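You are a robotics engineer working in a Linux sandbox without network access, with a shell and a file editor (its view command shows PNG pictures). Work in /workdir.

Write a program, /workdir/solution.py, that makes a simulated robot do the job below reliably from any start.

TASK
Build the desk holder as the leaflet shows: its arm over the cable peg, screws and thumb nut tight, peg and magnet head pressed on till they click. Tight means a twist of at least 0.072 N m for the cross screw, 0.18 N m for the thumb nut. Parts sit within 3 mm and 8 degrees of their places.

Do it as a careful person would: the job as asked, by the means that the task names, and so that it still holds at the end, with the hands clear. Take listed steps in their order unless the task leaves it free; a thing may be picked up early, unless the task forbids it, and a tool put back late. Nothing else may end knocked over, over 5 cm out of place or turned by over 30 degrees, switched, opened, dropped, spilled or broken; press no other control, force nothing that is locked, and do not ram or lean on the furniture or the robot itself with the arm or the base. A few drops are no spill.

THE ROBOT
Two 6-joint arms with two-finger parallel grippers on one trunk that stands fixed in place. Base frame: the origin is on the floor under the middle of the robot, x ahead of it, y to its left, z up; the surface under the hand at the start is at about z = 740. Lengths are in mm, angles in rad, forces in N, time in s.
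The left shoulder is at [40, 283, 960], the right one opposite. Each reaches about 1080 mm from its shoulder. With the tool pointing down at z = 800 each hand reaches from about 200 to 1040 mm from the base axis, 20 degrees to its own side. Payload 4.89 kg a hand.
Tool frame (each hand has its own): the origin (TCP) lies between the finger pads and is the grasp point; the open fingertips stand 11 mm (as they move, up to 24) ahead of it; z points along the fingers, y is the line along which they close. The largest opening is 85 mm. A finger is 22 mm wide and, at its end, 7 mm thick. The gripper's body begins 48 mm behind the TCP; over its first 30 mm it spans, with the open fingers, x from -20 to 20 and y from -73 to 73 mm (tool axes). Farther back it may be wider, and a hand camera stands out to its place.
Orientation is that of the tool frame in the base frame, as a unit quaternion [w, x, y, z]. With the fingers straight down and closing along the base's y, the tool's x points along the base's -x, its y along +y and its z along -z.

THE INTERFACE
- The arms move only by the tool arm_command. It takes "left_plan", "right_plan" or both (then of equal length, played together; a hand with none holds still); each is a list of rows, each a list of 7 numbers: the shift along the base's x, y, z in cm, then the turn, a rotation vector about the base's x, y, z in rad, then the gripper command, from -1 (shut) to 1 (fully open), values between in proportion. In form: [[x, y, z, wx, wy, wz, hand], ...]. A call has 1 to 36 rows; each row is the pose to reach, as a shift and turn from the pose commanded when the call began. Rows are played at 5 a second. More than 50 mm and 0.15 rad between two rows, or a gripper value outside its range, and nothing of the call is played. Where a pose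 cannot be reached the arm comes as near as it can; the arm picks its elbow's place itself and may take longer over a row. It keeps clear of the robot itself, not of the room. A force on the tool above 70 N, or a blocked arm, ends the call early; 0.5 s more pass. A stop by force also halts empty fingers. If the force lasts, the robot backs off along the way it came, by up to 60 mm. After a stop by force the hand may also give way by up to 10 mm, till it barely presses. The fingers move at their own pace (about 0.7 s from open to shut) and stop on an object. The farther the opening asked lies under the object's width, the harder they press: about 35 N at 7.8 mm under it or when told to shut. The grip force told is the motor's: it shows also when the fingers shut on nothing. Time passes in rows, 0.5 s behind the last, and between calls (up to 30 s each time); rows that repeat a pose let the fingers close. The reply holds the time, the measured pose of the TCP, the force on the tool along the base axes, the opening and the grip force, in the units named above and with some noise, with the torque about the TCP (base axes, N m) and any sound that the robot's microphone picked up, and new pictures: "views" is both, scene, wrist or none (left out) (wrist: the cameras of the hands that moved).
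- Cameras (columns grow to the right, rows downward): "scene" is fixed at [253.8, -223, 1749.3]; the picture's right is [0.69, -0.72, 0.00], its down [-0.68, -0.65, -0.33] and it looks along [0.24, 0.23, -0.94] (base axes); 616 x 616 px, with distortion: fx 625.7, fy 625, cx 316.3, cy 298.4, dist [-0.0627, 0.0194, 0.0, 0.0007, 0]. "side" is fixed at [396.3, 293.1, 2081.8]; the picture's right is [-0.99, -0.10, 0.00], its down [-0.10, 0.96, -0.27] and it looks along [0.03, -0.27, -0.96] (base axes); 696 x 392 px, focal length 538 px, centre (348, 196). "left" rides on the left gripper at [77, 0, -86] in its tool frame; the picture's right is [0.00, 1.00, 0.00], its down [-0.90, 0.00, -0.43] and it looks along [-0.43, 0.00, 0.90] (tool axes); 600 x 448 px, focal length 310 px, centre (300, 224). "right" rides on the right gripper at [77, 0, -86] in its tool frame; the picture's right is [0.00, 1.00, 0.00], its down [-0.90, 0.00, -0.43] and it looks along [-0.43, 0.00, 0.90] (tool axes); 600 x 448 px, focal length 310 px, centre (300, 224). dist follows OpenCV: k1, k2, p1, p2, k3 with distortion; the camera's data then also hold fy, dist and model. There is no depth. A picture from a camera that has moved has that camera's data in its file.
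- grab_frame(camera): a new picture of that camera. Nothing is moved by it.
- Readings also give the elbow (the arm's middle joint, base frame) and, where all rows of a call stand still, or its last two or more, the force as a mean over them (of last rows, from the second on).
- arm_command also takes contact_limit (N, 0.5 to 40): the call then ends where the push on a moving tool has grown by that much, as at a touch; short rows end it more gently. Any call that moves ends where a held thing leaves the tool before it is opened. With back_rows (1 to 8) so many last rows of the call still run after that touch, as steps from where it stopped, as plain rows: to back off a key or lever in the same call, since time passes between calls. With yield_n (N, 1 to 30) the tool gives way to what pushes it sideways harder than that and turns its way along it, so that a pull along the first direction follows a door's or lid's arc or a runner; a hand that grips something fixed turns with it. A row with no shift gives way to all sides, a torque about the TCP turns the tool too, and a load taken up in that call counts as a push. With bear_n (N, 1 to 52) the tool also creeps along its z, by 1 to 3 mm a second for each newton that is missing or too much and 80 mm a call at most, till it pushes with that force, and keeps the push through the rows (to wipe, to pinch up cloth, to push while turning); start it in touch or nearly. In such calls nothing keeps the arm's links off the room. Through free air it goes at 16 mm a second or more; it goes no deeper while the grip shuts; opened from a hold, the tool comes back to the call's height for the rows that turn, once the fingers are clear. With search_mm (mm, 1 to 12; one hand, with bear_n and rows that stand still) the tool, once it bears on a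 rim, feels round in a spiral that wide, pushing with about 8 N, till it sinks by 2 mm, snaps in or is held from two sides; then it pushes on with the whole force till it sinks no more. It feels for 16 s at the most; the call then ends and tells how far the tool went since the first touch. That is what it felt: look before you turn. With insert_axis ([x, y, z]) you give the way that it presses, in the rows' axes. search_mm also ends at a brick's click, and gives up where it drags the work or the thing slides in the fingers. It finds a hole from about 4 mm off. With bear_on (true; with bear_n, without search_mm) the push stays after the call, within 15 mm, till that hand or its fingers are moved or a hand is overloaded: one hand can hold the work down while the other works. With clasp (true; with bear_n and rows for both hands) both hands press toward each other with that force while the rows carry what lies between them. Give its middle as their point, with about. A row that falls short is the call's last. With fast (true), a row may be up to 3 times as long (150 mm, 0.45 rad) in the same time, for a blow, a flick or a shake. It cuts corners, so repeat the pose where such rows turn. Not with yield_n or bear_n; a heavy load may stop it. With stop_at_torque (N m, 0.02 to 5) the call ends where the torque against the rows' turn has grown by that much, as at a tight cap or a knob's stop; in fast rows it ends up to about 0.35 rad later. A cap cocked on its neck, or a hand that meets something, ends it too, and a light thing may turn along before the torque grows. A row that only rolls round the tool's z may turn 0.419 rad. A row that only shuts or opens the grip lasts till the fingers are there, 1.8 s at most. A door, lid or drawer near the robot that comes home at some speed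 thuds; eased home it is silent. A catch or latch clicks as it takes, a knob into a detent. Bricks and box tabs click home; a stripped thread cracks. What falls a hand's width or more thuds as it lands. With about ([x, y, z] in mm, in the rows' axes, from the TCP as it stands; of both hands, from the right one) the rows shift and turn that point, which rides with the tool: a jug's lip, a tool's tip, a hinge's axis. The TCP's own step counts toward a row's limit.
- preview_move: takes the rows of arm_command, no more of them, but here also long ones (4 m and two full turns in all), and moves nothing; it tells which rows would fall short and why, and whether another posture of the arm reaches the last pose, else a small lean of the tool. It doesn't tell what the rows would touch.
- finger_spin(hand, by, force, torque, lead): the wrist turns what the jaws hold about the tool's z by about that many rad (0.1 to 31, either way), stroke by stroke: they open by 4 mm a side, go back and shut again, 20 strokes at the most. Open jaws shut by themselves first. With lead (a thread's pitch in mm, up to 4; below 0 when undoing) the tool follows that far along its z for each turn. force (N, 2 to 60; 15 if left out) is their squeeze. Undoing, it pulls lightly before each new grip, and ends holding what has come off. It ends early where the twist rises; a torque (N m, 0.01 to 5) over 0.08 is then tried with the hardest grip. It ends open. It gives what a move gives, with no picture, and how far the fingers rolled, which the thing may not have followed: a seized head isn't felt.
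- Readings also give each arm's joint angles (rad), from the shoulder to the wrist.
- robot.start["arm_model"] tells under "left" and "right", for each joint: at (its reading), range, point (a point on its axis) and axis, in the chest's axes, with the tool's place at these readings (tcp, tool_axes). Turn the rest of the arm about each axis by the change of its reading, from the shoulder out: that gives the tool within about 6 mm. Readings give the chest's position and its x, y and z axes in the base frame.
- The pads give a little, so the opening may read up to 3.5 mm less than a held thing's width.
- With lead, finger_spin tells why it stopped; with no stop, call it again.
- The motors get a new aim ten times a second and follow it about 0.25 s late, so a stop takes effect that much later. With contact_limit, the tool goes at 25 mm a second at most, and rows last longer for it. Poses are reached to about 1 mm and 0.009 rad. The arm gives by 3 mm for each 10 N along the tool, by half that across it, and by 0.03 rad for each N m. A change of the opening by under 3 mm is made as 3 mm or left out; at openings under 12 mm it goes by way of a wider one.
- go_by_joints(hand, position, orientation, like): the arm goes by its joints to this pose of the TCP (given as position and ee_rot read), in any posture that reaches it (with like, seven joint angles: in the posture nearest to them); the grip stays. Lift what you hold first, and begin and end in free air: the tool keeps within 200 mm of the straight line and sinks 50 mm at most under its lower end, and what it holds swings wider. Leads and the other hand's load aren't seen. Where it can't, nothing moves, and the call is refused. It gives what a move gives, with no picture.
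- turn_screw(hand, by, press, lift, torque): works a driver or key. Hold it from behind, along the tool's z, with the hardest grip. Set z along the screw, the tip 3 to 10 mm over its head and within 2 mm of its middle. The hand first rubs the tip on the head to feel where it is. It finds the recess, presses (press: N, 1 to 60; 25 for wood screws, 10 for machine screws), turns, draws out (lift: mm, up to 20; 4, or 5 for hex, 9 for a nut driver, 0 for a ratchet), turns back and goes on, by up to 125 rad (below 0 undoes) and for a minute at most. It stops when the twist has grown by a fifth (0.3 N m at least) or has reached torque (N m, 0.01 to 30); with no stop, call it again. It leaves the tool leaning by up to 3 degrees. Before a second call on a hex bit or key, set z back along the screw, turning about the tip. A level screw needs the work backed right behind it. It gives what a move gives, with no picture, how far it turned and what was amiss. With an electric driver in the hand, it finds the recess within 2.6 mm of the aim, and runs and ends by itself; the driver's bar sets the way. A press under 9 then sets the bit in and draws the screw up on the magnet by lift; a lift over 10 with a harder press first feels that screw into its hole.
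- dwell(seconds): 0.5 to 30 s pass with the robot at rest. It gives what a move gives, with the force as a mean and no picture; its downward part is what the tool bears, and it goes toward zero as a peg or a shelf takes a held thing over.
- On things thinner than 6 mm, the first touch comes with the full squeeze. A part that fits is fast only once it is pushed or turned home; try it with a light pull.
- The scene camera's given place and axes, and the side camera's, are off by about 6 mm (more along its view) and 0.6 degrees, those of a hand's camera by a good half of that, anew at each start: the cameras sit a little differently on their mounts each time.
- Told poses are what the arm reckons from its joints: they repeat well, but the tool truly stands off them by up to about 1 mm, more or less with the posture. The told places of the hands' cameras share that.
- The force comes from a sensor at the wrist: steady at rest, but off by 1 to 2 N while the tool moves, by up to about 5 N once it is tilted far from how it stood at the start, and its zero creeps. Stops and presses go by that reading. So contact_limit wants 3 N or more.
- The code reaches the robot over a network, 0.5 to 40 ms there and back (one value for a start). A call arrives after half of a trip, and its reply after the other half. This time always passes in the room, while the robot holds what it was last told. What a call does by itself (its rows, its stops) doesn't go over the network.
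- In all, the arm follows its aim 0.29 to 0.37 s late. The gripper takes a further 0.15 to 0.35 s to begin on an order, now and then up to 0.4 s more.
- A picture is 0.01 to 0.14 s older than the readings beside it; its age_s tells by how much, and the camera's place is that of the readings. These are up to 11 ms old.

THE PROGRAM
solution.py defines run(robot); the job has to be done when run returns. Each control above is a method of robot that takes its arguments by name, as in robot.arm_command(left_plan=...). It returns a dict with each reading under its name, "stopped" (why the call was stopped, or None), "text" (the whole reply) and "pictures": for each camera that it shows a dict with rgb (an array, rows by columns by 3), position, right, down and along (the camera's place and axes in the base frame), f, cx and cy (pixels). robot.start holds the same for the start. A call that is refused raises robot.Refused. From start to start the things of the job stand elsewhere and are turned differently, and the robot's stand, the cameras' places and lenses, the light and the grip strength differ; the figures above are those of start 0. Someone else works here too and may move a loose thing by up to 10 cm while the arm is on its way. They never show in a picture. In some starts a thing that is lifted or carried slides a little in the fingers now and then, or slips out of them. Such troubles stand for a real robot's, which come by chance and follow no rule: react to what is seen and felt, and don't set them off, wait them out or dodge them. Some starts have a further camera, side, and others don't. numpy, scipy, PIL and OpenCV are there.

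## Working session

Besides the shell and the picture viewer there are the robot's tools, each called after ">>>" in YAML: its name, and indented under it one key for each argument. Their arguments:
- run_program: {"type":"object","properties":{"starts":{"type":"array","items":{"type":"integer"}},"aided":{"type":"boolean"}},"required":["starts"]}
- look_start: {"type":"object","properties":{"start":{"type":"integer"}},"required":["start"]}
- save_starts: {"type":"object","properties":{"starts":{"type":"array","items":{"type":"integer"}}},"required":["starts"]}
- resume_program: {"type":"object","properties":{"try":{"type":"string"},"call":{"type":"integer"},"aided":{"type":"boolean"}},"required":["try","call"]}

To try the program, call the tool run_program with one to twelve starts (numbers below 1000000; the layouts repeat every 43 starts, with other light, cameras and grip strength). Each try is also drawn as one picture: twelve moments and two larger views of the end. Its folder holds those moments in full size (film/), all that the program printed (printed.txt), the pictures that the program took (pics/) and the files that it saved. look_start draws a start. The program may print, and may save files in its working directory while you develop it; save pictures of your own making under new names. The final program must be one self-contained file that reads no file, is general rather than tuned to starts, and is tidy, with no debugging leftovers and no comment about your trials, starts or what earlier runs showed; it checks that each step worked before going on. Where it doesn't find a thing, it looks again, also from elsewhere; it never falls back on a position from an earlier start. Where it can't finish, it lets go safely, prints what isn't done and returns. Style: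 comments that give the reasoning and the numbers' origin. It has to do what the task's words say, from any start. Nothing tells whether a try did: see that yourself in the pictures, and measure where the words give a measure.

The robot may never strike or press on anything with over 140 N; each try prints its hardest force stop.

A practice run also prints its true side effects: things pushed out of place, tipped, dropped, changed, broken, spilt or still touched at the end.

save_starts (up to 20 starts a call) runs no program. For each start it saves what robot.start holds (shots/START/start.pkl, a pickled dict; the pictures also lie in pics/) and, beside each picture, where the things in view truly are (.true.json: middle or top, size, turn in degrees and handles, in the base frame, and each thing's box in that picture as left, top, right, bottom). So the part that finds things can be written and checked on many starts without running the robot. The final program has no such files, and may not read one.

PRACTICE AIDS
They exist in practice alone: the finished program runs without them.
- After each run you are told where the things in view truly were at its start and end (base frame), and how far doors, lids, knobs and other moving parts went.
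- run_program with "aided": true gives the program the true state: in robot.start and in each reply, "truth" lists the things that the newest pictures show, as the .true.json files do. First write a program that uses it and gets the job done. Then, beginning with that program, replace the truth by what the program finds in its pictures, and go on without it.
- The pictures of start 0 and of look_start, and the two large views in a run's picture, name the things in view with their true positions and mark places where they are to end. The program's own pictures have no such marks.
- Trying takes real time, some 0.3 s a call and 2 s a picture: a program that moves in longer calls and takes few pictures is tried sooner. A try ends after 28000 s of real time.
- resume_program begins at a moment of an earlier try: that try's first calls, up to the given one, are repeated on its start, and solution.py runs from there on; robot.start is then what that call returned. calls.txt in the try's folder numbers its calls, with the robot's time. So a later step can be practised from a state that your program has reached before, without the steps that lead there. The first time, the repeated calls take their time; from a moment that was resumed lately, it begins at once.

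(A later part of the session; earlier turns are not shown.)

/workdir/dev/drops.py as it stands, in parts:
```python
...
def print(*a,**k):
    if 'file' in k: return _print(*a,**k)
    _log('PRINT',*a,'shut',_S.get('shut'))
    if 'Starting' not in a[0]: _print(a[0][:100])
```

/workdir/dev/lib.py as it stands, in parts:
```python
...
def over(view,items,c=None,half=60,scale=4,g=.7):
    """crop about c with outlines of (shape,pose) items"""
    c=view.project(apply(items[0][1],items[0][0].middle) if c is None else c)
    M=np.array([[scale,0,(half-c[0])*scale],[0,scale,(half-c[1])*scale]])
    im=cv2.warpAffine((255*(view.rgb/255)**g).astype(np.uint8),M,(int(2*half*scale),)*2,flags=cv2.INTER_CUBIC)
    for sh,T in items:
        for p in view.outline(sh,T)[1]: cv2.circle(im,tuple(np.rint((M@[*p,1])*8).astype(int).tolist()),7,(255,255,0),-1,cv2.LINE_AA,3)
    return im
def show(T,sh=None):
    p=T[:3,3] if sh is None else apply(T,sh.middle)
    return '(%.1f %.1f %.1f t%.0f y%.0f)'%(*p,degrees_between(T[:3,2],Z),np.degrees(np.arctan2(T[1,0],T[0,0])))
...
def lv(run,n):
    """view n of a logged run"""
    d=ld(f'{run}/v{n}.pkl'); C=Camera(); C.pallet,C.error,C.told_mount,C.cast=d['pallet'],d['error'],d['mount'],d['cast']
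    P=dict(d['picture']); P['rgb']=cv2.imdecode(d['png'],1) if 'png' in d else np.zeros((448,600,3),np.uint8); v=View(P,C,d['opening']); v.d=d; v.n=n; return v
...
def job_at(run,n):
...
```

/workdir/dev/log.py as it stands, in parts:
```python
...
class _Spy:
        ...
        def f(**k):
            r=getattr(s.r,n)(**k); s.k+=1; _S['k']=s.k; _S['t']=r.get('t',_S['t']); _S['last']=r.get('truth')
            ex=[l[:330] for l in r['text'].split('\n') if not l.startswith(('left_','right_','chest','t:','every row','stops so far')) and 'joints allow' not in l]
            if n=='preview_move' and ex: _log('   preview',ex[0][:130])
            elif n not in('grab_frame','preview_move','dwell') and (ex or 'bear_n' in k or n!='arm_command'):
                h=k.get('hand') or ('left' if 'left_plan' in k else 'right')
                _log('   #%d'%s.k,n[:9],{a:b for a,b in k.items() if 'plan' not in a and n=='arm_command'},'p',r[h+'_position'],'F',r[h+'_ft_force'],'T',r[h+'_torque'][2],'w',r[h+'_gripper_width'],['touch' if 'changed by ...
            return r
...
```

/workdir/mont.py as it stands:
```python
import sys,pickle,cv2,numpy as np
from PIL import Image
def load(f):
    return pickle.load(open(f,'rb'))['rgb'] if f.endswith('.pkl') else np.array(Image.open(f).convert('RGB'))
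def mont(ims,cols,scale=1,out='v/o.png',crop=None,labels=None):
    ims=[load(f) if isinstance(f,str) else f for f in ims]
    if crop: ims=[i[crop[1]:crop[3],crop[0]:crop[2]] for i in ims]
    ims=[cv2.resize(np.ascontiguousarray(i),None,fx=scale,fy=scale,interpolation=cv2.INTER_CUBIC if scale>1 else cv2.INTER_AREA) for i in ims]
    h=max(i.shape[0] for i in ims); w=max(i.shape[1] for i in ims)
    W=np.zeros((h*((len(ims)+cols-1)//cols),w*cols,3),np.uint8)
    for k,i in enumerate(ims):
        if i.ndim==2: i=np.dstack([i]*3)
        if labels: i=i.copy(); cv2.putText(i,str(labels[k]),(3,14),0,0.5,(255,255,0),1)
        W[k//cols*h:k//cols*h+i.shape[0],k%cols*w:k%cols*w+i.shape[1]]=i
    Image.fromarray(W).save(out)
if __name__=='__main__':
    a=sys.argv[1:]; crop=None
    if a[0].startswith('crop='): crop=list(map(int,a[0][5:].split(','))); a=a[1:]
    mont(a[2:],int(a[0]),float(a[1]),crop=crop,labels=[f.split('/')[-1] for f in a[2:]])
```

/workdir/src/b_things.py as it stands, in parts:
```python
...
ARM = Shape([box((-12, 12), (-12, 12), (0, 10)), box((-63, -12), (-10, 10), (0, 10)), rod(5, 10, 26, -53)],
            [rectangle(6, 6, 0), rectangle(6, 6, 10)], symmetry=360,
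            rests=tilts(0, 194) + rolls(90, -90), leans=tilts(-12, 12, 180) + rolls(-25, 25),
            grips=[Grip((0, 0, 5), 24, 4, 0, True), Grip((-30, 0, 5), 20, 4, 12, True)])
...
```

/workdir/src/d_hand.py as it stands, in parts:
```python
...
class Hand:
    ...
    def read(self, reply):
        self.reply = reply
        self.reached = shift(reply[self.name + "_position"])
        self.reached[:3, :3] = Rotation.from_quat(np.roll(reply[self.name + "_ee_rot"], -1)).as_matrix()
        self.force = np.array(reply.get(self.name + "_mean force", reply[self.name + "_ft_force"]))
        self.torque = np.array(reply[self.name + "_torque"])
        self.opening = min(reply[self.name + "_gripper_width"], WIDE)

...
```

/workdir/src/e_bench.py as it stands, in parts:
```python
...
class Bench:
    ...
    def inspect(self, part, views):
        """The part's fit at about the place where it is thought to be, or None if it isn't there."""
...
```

```bash
cd /workdir; grep -E "inspect \[arm|measure \[(arm|magnet)|plan \[arm" runs/034_start38/log.txt | tail -7 | cut -c1-200; grep -h -E "inspect \[arm" runs/034_start{54,57,48,51}/log.txt | cut -c1-150; python3 - <<'E'
exec(open('/workdir/dev/lib.py').read())
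import re
ims=[]
for s,n in ((38,112),(38,117),(54,97),(57,118),(38,int(re.findall(r'inspect \[arm.* v(\d+)',open('runs/034_start38/log.txt').read())[-1]))):
    R='runs/034_start%d'%s; j,v=job_at(R,n); vs=[lv(R,n-1),v]; f=j.inspect(j.arm,vs)
    print(s,n,show(f.pose,ARM),f.share,f.merit)
    ims.append([over(w,[(ARM,f.pose)],half=h,scale=150/h) for w,h in zip(vs,(65,90))])
mont([i[0] for i in ims]+[i[1] for i in ims],5)
E
```

```text
 1192 plan [arm] -> plan left pick[-30 -195 25 lean 0 -0 spin -33] put[65 -1 139 lean 0 0 spin -180] open38 grip[0 0 5]/4.0 w24.0 a-0.0 final=1 v129
 2139 inspect [arm] -> None v174 true(-2 -160 8 t165)
 2166 inspect [arm] -> mid(-6.0 -157.5 21.9 t13.9 y138.4) s0.57 v176 true(-2 -160 8 t165)
 2166 plan [arm] -> plan right pick[-25 -141 28 lean -4 -7 spin -41] put[63 -1 139 lean 0 -6 spin -180] open38 grip[0 0 5]/4.0 w24.0 a-0.0 final=1 v176
 2227 measure [arm] -> -0.92 [fit(65.6 -0.4 113.6 t1.0 y0.5) s0.51 m371 fit(65.9 -0.5 114.4 t3.3 y0.0) s0.61 m511] v180 true(40 -0 111 t177)
 2594 measure [magnet head] -> -6.24 [fit(13.3 0.3 125.2 t0.6 y-0.2) s0.52 m374 fit(13.4 0.6 124.8 t2.1 y-0.2) s0.60 m483] v200 true(14 2 134 t0)
 2617 measure [magnet head] -> -5.86 [fit(13.5 0.6 125.1 t0.6 y-0.5) s0.55 m406 fit(13.6 0.9 124.8 t2.0 y-0.5) s0.61 m476] v202 true(14 2 134 t0)
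  870 inspect [arm] -> mid(75.2 -129.6 21.0 t0.0 y0.2) s0.68 v90 true(75 -130 21 t0)
  904 inspect [arm] -> None v93 true(145 -176 4 t153)
  929 inspect [arm] -> None v95 true(145 -176 4 t153)
  940 inspect [arm] -> mid(153.0 -175.8 18.6 t28.4 y43.8) s0.43 v97 true(145 -176 4 t153)
  926 inspect [arm] -> mid(74.8 -121.2 19.7 t11.1 y-44.5) s0.70 v101 true(74 -121 19 t11)
  974 inspect [arm] -> None v108 true(149 -107 3 t153)
 1009 inspect [arm] -> None v110 true(149 -107 3 t153)
 1022 inspect [arm] -> None v112 true(149 -107 3 t153)
 1072 inspect [arm] -> mid(156.8 -106.1 16.5 t26.6 y-31.0) s0.58 v118 true(149 -107 3 t153)
  607 inspect [arm] -> mid(75.3 -129.8 21.0 t0.0 y-0.1) s0.68 v70 true(75 -129 21 t0)
  640 inspect [arm] -> None v73 true(117 -5 20 t11)
  654 inspect [arm] -> mid(116.7 -5.9 19.9 t9.7 y14.5) s0.63 v75 true(117 -5 20 t11)
 1846 inspect [arm] -> None v135 true(150 -80 13 t0)
 1858 inspect [arm] -> mid(150.9 -79.8 13.0 t0.0 y-1.1) s0.68 v137 true(150 -80 13 t0)
 1185 inspect [arm] -> mid(75.3 -129.7 21.0 t0.0 y-0.0) s0.68 v125 true(75 -130 21 t0)
 1216 inspect [arm] -> None v128 true(114 -111 17 t25)
 1226 inspect [arm] -> mid(114.5 -111.0 17.0 t23.8 y-0.9) s0.58 v130 true(114 -111 17 t25)
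 1254 inspect [arm] -> mid(114.7 -108.0 13.0 t0.0 y0.9) s0.62 v133 true(114 -109 13 t0)
 2444 inspect [arm] -> mid(127.1 -108.0 13.0 t0.0 y-4.8) s0.61 v192 true(126 -108 13 t0)Traceback (most recent call last):
  File "<stdin>", line 6, in <module>
AttributeError: 'NoneType' object has no attribute 'pose'
```

View /workdir/v/o.png

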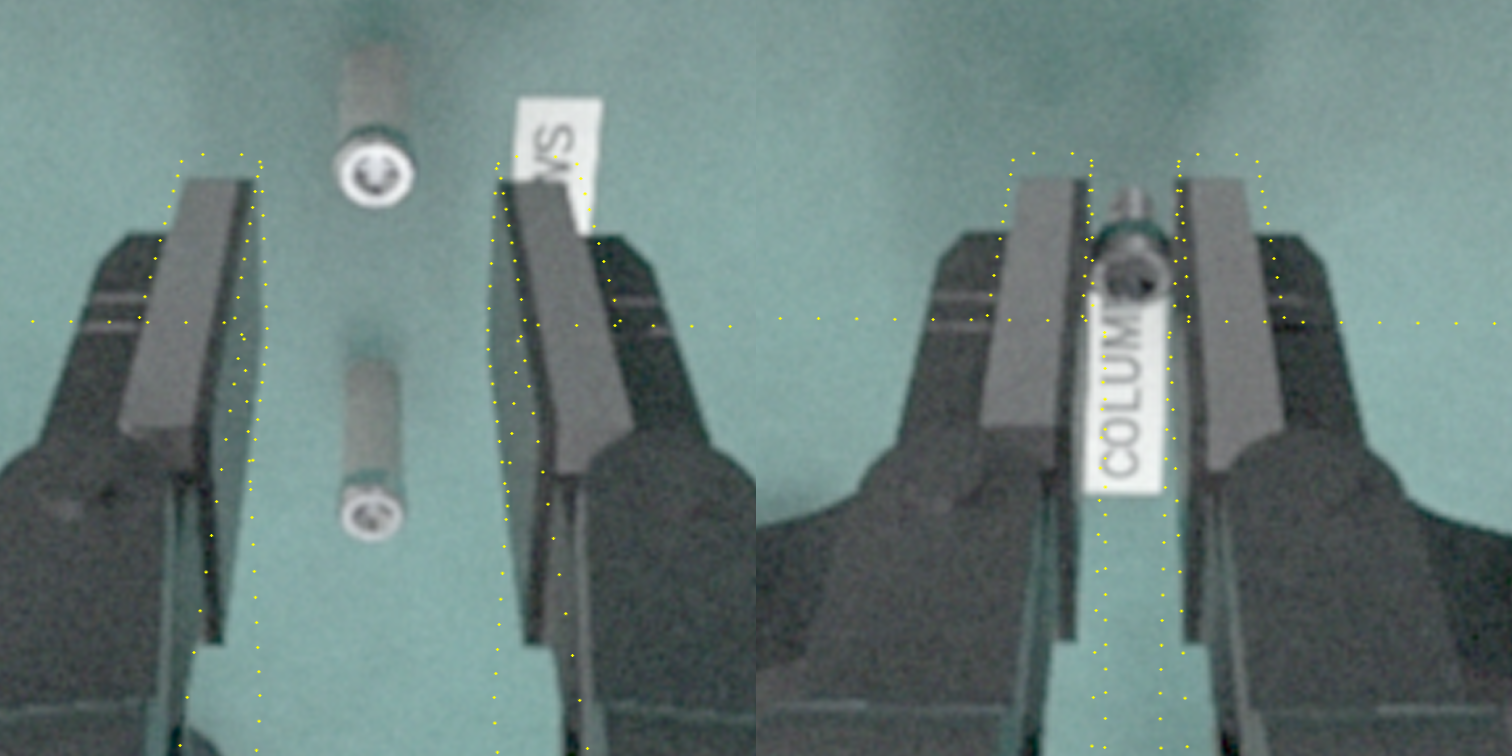

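```bash
cd /workdir && ls && wc -l src/*.py && cat build.sh && ls runs | tail -30
```

```text
build.sh
dev
lg
mont.py
pics
runs
shots
solution.py
src
start0
tab.py
v
   214 src/a_geometry.py
   152 src/b_things.py
   436 src/c_vision.py
   185 src/d_hand.py
   482 src/e_bench.py
   490 src/f_job.py
  1959 total
#!/bin/sh
# ./build.sh  -> with logging ; ./build.sh final -> clean
cd /workdir
if [ "$1" = final ]; then cat src/*.py > solution.py; else cat src/*.py dev/log.py $1 > solution.py; fi
python3 -c "import runpy; runpy.run_path('solution.py')" ; rm -f log.txt; wc -l solution.py
029_start24
029_start26
029_start27
029_start28
029_start29
029_start30
029_start31
030_start13
030_start32
030_start33
030_start34
030_start37
030_start38
031_start12
031_start39
032_start38
033_start11
033_start13
033_start32
033_start33
033_start34
033_start38
034_start38
034_start44
034_start45
034_start48
034_start49
034_start51
034_start54
034_start57
```

```bash
cd /workdir && cat src/a_geometry.py src/b_things.py
```

```text
"""Builds the desk holder with the two arms, guided by the hand cameras and by touch.

Lengths are in mm.  Unless said otherwise, poses (4 x 4 matrices) are in the pallet's frame: origin in the
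middle of the mat, x away from the robot, y to its left, z up.  The sizes of the parts, the pallet and the
gripper are those of the task's text or were measured in hand-camera pictures.
"""
import copy
import heapq
import itertools
from contextlib import suppress
from dataclasses import dataclass, field, replace
from functools import lru_cache

import cv2
import numpy as np
from scipy.optimize import least_squares
from scipy.spatial.transform import Rotation

X, Y, Z = np.eye(3)
inv = np.linalg.inv
norm = np.linalg.norm


class GiveUp(Exception):
    """The job cannot be finished."""


class Retry(Exception):
    """This attempt at a step failed; the step starts over with a new look."""


class NoWay(Retry):
    """The hand can't get to a pose; it hasn't moved."""


# ---------------------------------------------------------------- geometry

def shift(x, y=None, z=None):
    """The pose of a shift by a vector or by three numbers."""
    pose = np.eye(4)
    pose[:3, 3] = x if y is None else (x, y, z)
    return pose


def screw_motion(six):
    """The pose of a shift (first three numbers) and a rotation vector (last three)."""
    pose = shift(six[:3])
    pose[:3, :3] = cv2.Rodrigues(np.array(six[3:], float))[0]
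    return pose


def turn(axis, degrees):
    return screw_motion(np.r_[0, 0, 0, np.radians(degrees) * np.asarray(axis)])


def turned_about(point, six):
    """Like screw_motion, with the rotation about the given point."""
    return shift(point) @ screw_motion(six) @ shift(-point)


def rotation_vector(pose):
    return Rotation.from_matrix(pose[:3, :3]).as_rotvec()


def apply(pose, points):
    return np.asarray(points, float) @ pose[:3, :3].T + pose[:3, 3]


def unit(vectors):
    return vectors / np.maximum(norm(vectors, axis=-1, keepdims=True), 1e-9)


def degrees_between(a, b):
    return np.degrees(np.arccos(np.clip(a @ b, -1, 1)))


def swing(a, b):
    """The shortest turn that takes the direction a to b."""
    return turn(unit(np.cross(a, b)), degrees_between(a, b))


def raised(pose, height):
    return shift(0, 0, height) @ pose


def wrap(angle):
    return (angle + np.pi) % (2 * np.pi) - np.pi


def grid(xs, ys, zs):
    return np.stack(np.meshgrid(xs, ys, zs, indexing="ij"), -1).reshape(-1, 3).astype(float)


def circle(radius, z, x=0.0, y=0.0):
    """Edge samples of a level circle.  An edge sample is a point and the piece of edge that it stands for."""
    count = int(np.clip(3 * radius, 12, 48))
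    angles = np.arange(count) * 2 * np.pi / count
    out = np.c_[np.cos(angles), np.sin(angles), np.zeros(count)]
    return np.c_[radius * out + (x, y, z), np.cross(Z, out) * 2 * np.pi * radius / count]


def line(a, b):
    count = int(np.clip(norm(b - a) / 2.5, 2, 14))
    step = (b - a) / count
    return np.c_[a + np.outer(np.arange(count) + 0.5, step), np.tile(step, (count, 1))]


def rectangle(half_x, half_y, z, x=0.0):
    corners = np.array([(x + half_x * a, half_y * b, z) for a, b in ((1, 1), (-1, 1), (-1, -1), (1, -1))])
    return np.vstack([line(corners[i - 1], corners[i]) for i in range(4)])


def moved_samples(pose, samples):
    return np.c_[apply(pose, samples[:, :3]), samples[:, 3:] @ pose[:3, :3].T]


class Solid:
    """A box, or a cylinder along its own z."""

    def __init__(self, is_round, middle, half):
        self.is_round, self.pose, self.half = is_round, shift(middle), np.array(half, float)
        a, b, c = self.half
        if is_round:
            self.rims = np.vstack([circle(a, -c), circle(a, c)])
        else:
            posts = [line(corner - c * Z, corner + c * Z) for corner in grid((-a, a), (-b, b), [0])]
            self.rims = np.vstack([rectangle(a, b, -c), rectangle(a, b, c)] + posts)

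    def at(self, pose):
        moved = copy.copy(self)
        moved.pose = pose @ self.pose
        return moved

    def local(self, points):
        return (points - self.pose[:3, 3]) @ self.pose[:3, :3]

    def entry(self, starts, ends, grow=0.0):
        """The share of the way from starts to ends at which each line enters the solid; inf if it misses."""
        start = self.local(np.atleast_2d(starts))
        way = self.local(ends) - start + 1e-9
        half = self.half + grow
        low, high = (-half - start) / way, (half - start) / way
        first, last = np.minimum(low, high).max(1), np.maximum(low, high).min(1)
        if self.is_round:
            a = (way[:, :2] ** 2).sum(1)
            b = (way[:, :2] * start[:, :2]).sum(1) / a
            square = b * b - ((start[:, :2] ** 2).sum(1) - half[0] ** 2) / a
            root = np.sqrt(np.maximum(square, 0))
            first, last = np.maximum(first, -b - root), np.minimum(last, -b + root)
        return np.where((first < last) & (last > 0), first, np.inf)

    def edges(self, eye):
        """Edge samples, with a cylinder's two outlines as seen from the eye."""
        samples = [self.rims]
        radius, _, height = self.half
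        x, y, _ = self.local(eye)
        if self.is_round and np.hypot(x, y) > radius:
            for side in (-1, 1):
                angle = np.arctan2(y, x) + side * np.arccos(radius / np.hypot(x, y))
                point = radius * np.array([np.cos(angle), np.sin(angle), 0])
                samples.append(line(point - height * Z, point + height * Z))
        return moved_samples(self.pose, np.vstack(samples))

    def skin(self, spacing):
        """Points all over the surface."""
        cube = grid(*[np.linspace(-1, 1, int(2 * h / spacing) + 2) for h in self.half])
        cube = cube[np.abs(cube).max(1) == 1]
        if self.is_round:
            cube[:, :2] = unit(cube[:, :2]) * np.abs(cube[:, :2]).max(1, keepdims=True)
        return apply(self.pose, cube * self.half)


def box(xs, ys, zs):
    ends = np.array([xs, ys, zs], float)
    return Solid(False, ends.mean(1), np.abs(ends[:, 1] - ends[:, 0]) / 2)


def rod(radius, z0, z1, x=0.0, y=0.0, rims=True):
    """An upright cylinder; without rims it is a stretch of a smooth body."""
    solid = Solid(True, (x, y, (z0 + z1) / 2), (radius, radius, (z1 - z0) / 2))
    if not rims:
        solid.rims = solid.rims[:0]
    return solid


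def distances(solids, points, far=30.0):
    """Each point's distance from the nearest solid, counted up to far; below zero inside one."""
    poses, halves, is_round = (np.array(column) for column in zip(*((s.pose, s.half, s.is_round) for s in solids)))

    def table(chosen, spots):
        local = poses[chosen, :3, :3].transpose(0, 2, 1) @ (spots.T - poses[chosen, :3, 3:])
        x, y, z = (np.abs(local) - halves[chosen, :, None]).transpose(1, 0, 2)
        radial = np.sqrt(local[:, 0] ** 2 + local[:, 1] ** 2) - halves[chosen, :1]
        x, y = np.where(is_round[chosen, None], radial, x), np.where(is_round[chosen, None], -np.inf, y)
        outside = np.sqrt(sum(np.maximum(beyond, 0) ** 2 for beyond in (x, y, z)))
        return outside + np.minimum(np.maximum(np.maximum(x, y), z), 0)

    middle = points.mean(0, keepdims=True)
    near = table(slice(None), middle)[:, 0] < norm(points - middle, axis=1).max() + far
    return table(near, points).min(0, initial=far)


def hidden(solids, points, eye, grow=0.0):
    """Which points lie behind a solid as seen from the eye."""
    behind = np.zeros(len(points), bool)
    rays = unit(points - eye)
    for solid in solids:
        middle = solid.pose[:3, 3] - eye
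        near = middle @ middle - (rays @ middle) ** 2 < ((solid.half + grow) ** 2).sum()
        if near.any():
            behind[near] |= solid.entry(eye, points[near], grow) < 1
    return behind


# ---------------------------------------------------------------- the parts, the bench and the gripper

class Shape:
    """A kind of part.  Its frame has the origin at its foot, on the axis along which it is put in, and z up."""

    def __init__(self, solids, marks=(), colour="light", symmetry=0, rests=(), leans=(), grips=(), showy=None,
                 balance=None, slop=0.0):
        self.solids = solids
        self.marks = np.vstack([np.zeros((0, 6)), *marks])    # edges on its faces, such as holes
        self.colour = colour
        self.symmetry = symmetry        # it looks the same after so many degrees about z; 0: after any turn
        self.spins = [turn(Z, angle) for angle in range(0, 360, symmetry or 15)]
        self.rests = rests              # the ways it can lie on level ground, apart from a turn about the vertical
        self.leans = leans              # further ways in which it may lean on an edge
        self.grips = grips
        self.slop = slop                # how far its true outline may lie from that of the solids
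        low, high = np.percentile(np.vstack([s.skin(50) for s in solids]), (0, 100), axis=0)
        self.middle, self.size = (low + high) / 2, high - low
        self.showy = self.middle if showy is None else showy    # where its colour shows most
        self.balance = self.middle if balance is None else balance
        self.skin = np.vstack([s.skin(np.clip(self.size.max() / 8, 3, 7)) for s in solids])

    def at(self, pose):
        return [solid.at(pose) for solid in self.solids]

    def grounded(self, pose):
        """The pose, shifted so that the part rests on the ground with its middle over the origin."""
        return shift(*-apply(pose, self.middle)[:2], -apply(pose, self.skin)[:, 2].min()) @ pose

    def edges(self, pose, eye):
        """The edge samples that the part itself doesn't hide."""
        eye = apply(inv(pose), eye)
        samples = np.vstack([self.marks] + [solid.edges(eye) for solid in self.solids])
        samples = samples[~hidden(self.solids, samples[:, :3], eye, -0.15)]
        return apply(pose, samples[:, :3]), samples[:, 3:] @ pose[:3, :3].T


@dataclass
class Grip:
    """A place where a part can be gripped."""
    point: tuple        # between the pads, in the part's frame
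    width: float
    past: float         # how far the fingertips reach past the point
    cost: float = 0.0   # 0 for the best place
    flat: bool = False  # the jaws must close along the part's y; otherwise along any diameter
    give: float = 3.5   # the opening may read this much less than the width


def tilts(*degrees):
    return [turn(Y, angle) for angle in degrees]


def rolls(*degrees):
    return [turn(X, angle) for angle in degrees]


ASLANT = tilts(18, 36, 54, 72, 108, 126, 144, 162)

PEG = Shape([rod(4, 0, 7), rod(10, 7, 11), rod(6.3, 11, 15), rod(10, 15, 22), rod(8, 22, 24, rims=False)],
            [circle(8, 24)], "orange", rests=tilts(0, 90, 180), leans=ASLANT,
            grips=[Grip((0, 0, 15), 20, 7), Grip((0, 0, 18), 20, 1.5, 6), Grip((0, 0, 13.5), 20, 1.2, 12)])
COLUMN = Shape([box((-12, 12), (-38, 38), (0, 5)), rod(9, 5, 105), box((-5.5, 5.5), (-5.5, 5.5), (105, 114)),
                rod(3, 114, 126)],
               [circle(2.8, z, 0, y) for y in (-29, 29) for z in (0, 5)], symmetry=180,
               rests=tilts(0, 92) + rolls(106), leans=tilts(8, 84, 100) + rolls(8),
               showy=(0, 0, 10), balance=(0, 0, 45),
               grips=[Grip((0, 0, 92), 18, 16), Grip((0, 0, 70), 18, 8, 4), Grip((0, 0, 45), 18, 8, 8)])
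SCREW = Shape([rod(2.2, 0, 9.7), rod(4.45, 9.7, 13.2), rod(3.8, 13.2, 14, rims=False)], [circle(3.8, 14), circle(2.8, 14)],
              rests=tilts(0, 75, 180), leans=tilts(45, 95, 115), 
              grips=[Grip((0, 0, 12), 9.2, 3), Grip((0, 0, 12), 9.2, 2, 25)])
# The driver's handle is a rounded square of 31 by 34; it is gripped on its flats.
DRIVER = Shape([rod(1.5, 0, 4)] + [rod(radius, z0, z1, rims=False) for radius, z0, z1 in
                                   ((3, 4, 104), (12.7, 104, 130), (14.3, 130, 143), (16, 143, 198), (11, 198, 204))],
               [circle(12.7, 108), circle(12.7, 127.5), circle(16, 187.5)], "orange", 180, tilts(85), tilts(78, 92),
               [Grip((0, 0, 172), 30.5, 20, 0, True), Grip((0, 0, 150), 30.5, 12, 5, True)],
               showy=(0, 0, 195), balance=(0, 0, 140), slop=1.5)
COVER = Shape([box((-43.5, 43.5), (-17.5, 17.5), (0, 14))], [circle(9.5, 14), rectangle(41.5, 15.5, 0)], "blue", 180,
              rests=rolls(0, 90, 180), leans=rolls(18, 162) + tilts(10, 90, 170),
              grips=[Grip((x, 0, 9), 35, 2.5, abs(x) / 5, True) for x in (0, -14, 14, -24, 24, -33, 33)])
ARM = Shape([box((-12, 12), (-12, 12), (0, 10)), box((-63, -12), (-10, 10), (0, 10)), rod(5, 10, 26, -53)],
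            [rectangle(6, 6, 0), rectangle(6, 6, 10)], symmetry=360,
            rests=tilts(0, 194) + rolls(90, -90), leans=tilts(-12, 12, 180) + rolls(-25, 25),
            grips=[Grip((0, 0, 5), 24, 4, 0, True), Grip((-30, 0, 5), 20, 4, 12, True)])
WASHER = Shape([rod(11, 0, 4)], [circle(3.3, 0), circle(3.3, 4)], rests=tilts(0), leans=tilts(18, 36, 54, 72, 90),
               grips=[Grip((0, 0, 2), 22, 2.2), Grip((0, 0, 2), 22, 1.2, 8), Grip((0, 0, 3), 22, 0.9, 20)])
NUT = Shape([rod(8, 0, 4), rod(13.7, 4, 14)], [circle(3, 0), circle(3, 14)], "dark",
            rests=tilts(0, 90, 180), leans=ASLANT,
            grips=[Grip((0, 0, 9), 27, 6), Grip((0, 0, 9), 27, 3, 6), Grip((0, 0, 10), 27, 1.5, 16)])
HEAD = Shape([rod(9, 0, 9), rod(27.7, 9.3, 16.5), rod(26.5, 16.5, 17.5, rims=False)],
             [circle(5, 0), circle(4.3, 17.5), circle(15.8, 17.5)], "dark", rests=tilts(0, 90, 180), leans=ASLANT,
             grips=[Grip((0, 0, 13), 55.5, 7), Grip((0, 0, 13), 55.5, 3.5, 6)])

# The base, in its own frame, and the places of the parts on it.
BASE = Shape([box((-48, 48), (-50, 50), (8, 9))],
             [circle(4.35, 9, -28), circle(2.5, 9, 25, -29), circle(2.5, 9, 25, 29)], "dark", 360)
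BASE_IN_NEST = shift(40, 0, 0)

TABLE_Z = -12.0
PALLET = box((-160, 160), (-310, 310), (TABLE_Z, 0))
FLOORS = [PALLET, box((-200, 600), (-390, 1500), (-60, TABLE_Z))]
NEST = [box((-28, 108), (-70, 70), (0, 7.2)), box((-8.5, 88.5), (-50.5, 50.5), (7, 9)),     # with the base in it
        box((50, 80), (-41, 41), (9, 12))]                                                  # and the pocket's rim
TUBES = (-20, 120, 22), (-20, 170, 22)      # the mouths of the tubes that the screws stand in
MOUTH = Shape([rod(4.5, -0.5, 0)], [circle(2.7, 0)])
RESTS = [rod(12.5, 0, 7, -100, -60), rod(20.5, 0, 9, 70, -230),                  # two empty rings
         rod(7, 0, 8, -40, -130),                                                # the washer's rest
         *(box((x - 5, x + 5), (-136.6, -122.6), (0, 8)) for x in (40, 88.3)),   # the arm's
         *(rod(4.5, 0, z, x, y) for x, y, z in TUBES),
         rod(16, 0, 70, 19.5, 255)]                                              # the driver's holder
FIXTURES = NEST + RESTS
ROOM = [box((60, 340), (365, 570), (TABLE_Z, 125)),                                 # rack of boxes
        box((265, 600), (-340, 1500), (730, 1100))]                                 # shelf

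# The white labels on the mat: x and y of the middle and the width along y.
LABELS = np.array([(-124.8, -59.1, 55.5), (-66.2, -217.1, 55.5), (-63.3, -128.05, 39), (19.65, -128.25, 22.7),
                   (24.55, -226.85, 67), (-128.65, 158.15, 60.5), (-43.8, 143.45, 38.8), (41.05, 148.2, 38.8)])
LABEL_HEIGHT, LABEL_Z = 10.5, 0.3
PRINT = [box((x - 5.3, x + 5.3), (y - w / 2, y + w / 2), (-1, 0)) for x, y, w in LABELS]
PRINT += [box((130, 148.7), (140.5, 255.7), (-1, 0)), box((-2.5, 2.5), (-43, -17), (8, 9))]     # title; on the base
RIM = ([box((side * 158, side * 160), (-310, 310), (TABLE_Z, 0)) for side in (-1, 1)]      # the pallet's pale edge
       + [box((-160, 160), (side * 308, side * 310), (TABLE_Z, 0)) for side in (-1, 1)])

# The leaflet, from the middle of its lower edge: a card that leans back.
LEAFLET = box((0, 15), (-215, 215), (0, 300)).at(turn(Y, 27))

CAMERA = np.array([77, 0, -86])     # in the tool frame


def finger_reach(opening):
    """How far the fingertips stand ahead of the TCP: they swing on links of 57 mm."""
    return np.sqrt(57.15 ** 2 - (opening / 2 - 5.2) ** 2) - 32.3


def gripper(opening):
    """The gripper in the tool frame: its solids, each with the gap that it should keep from other things."""
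    half, tip = opening / 2, finger_reach(opening)
    pieces = [(box((-20, 20), (-60 - 0.3 * half, 60 + 0.3 * half), (-103, -48)), 3), (rod(39, -320, -103), 6),
              (box((30, 101), (-17, 17), (-128, -82)), 6), (box((-57, -30), (-20, 20), (-120, -82)), 6)]
    for side in (-1, 1):
        pieces.append((box((-11, 11), (side * half, side * (half + 7.5)), (tip - 38, tip)), 0.7))
        pieces.append((box((-9, 9), (side * (half + 7), side * (half + 14)), (tip - 38, tip - 5.5)), 0.7))
        pieces.append((box((-19, 19), (side * (half - 2), side * (half + 32)), (-48, tip - 37)), 2))
    return pieces


@lru_cache
def gripper_skin(opening):
    """Points all over the gripper, and the gap that each should keep."""
    skins = [(solid.skin(3 + 1.6 * gap), gap) for solid, gap in gripper(opening)]
    return np.vstack([skin for skin, _ in skins]), np.concatenate([np.full(len(skin), gap) for skin, gap in skins])
```

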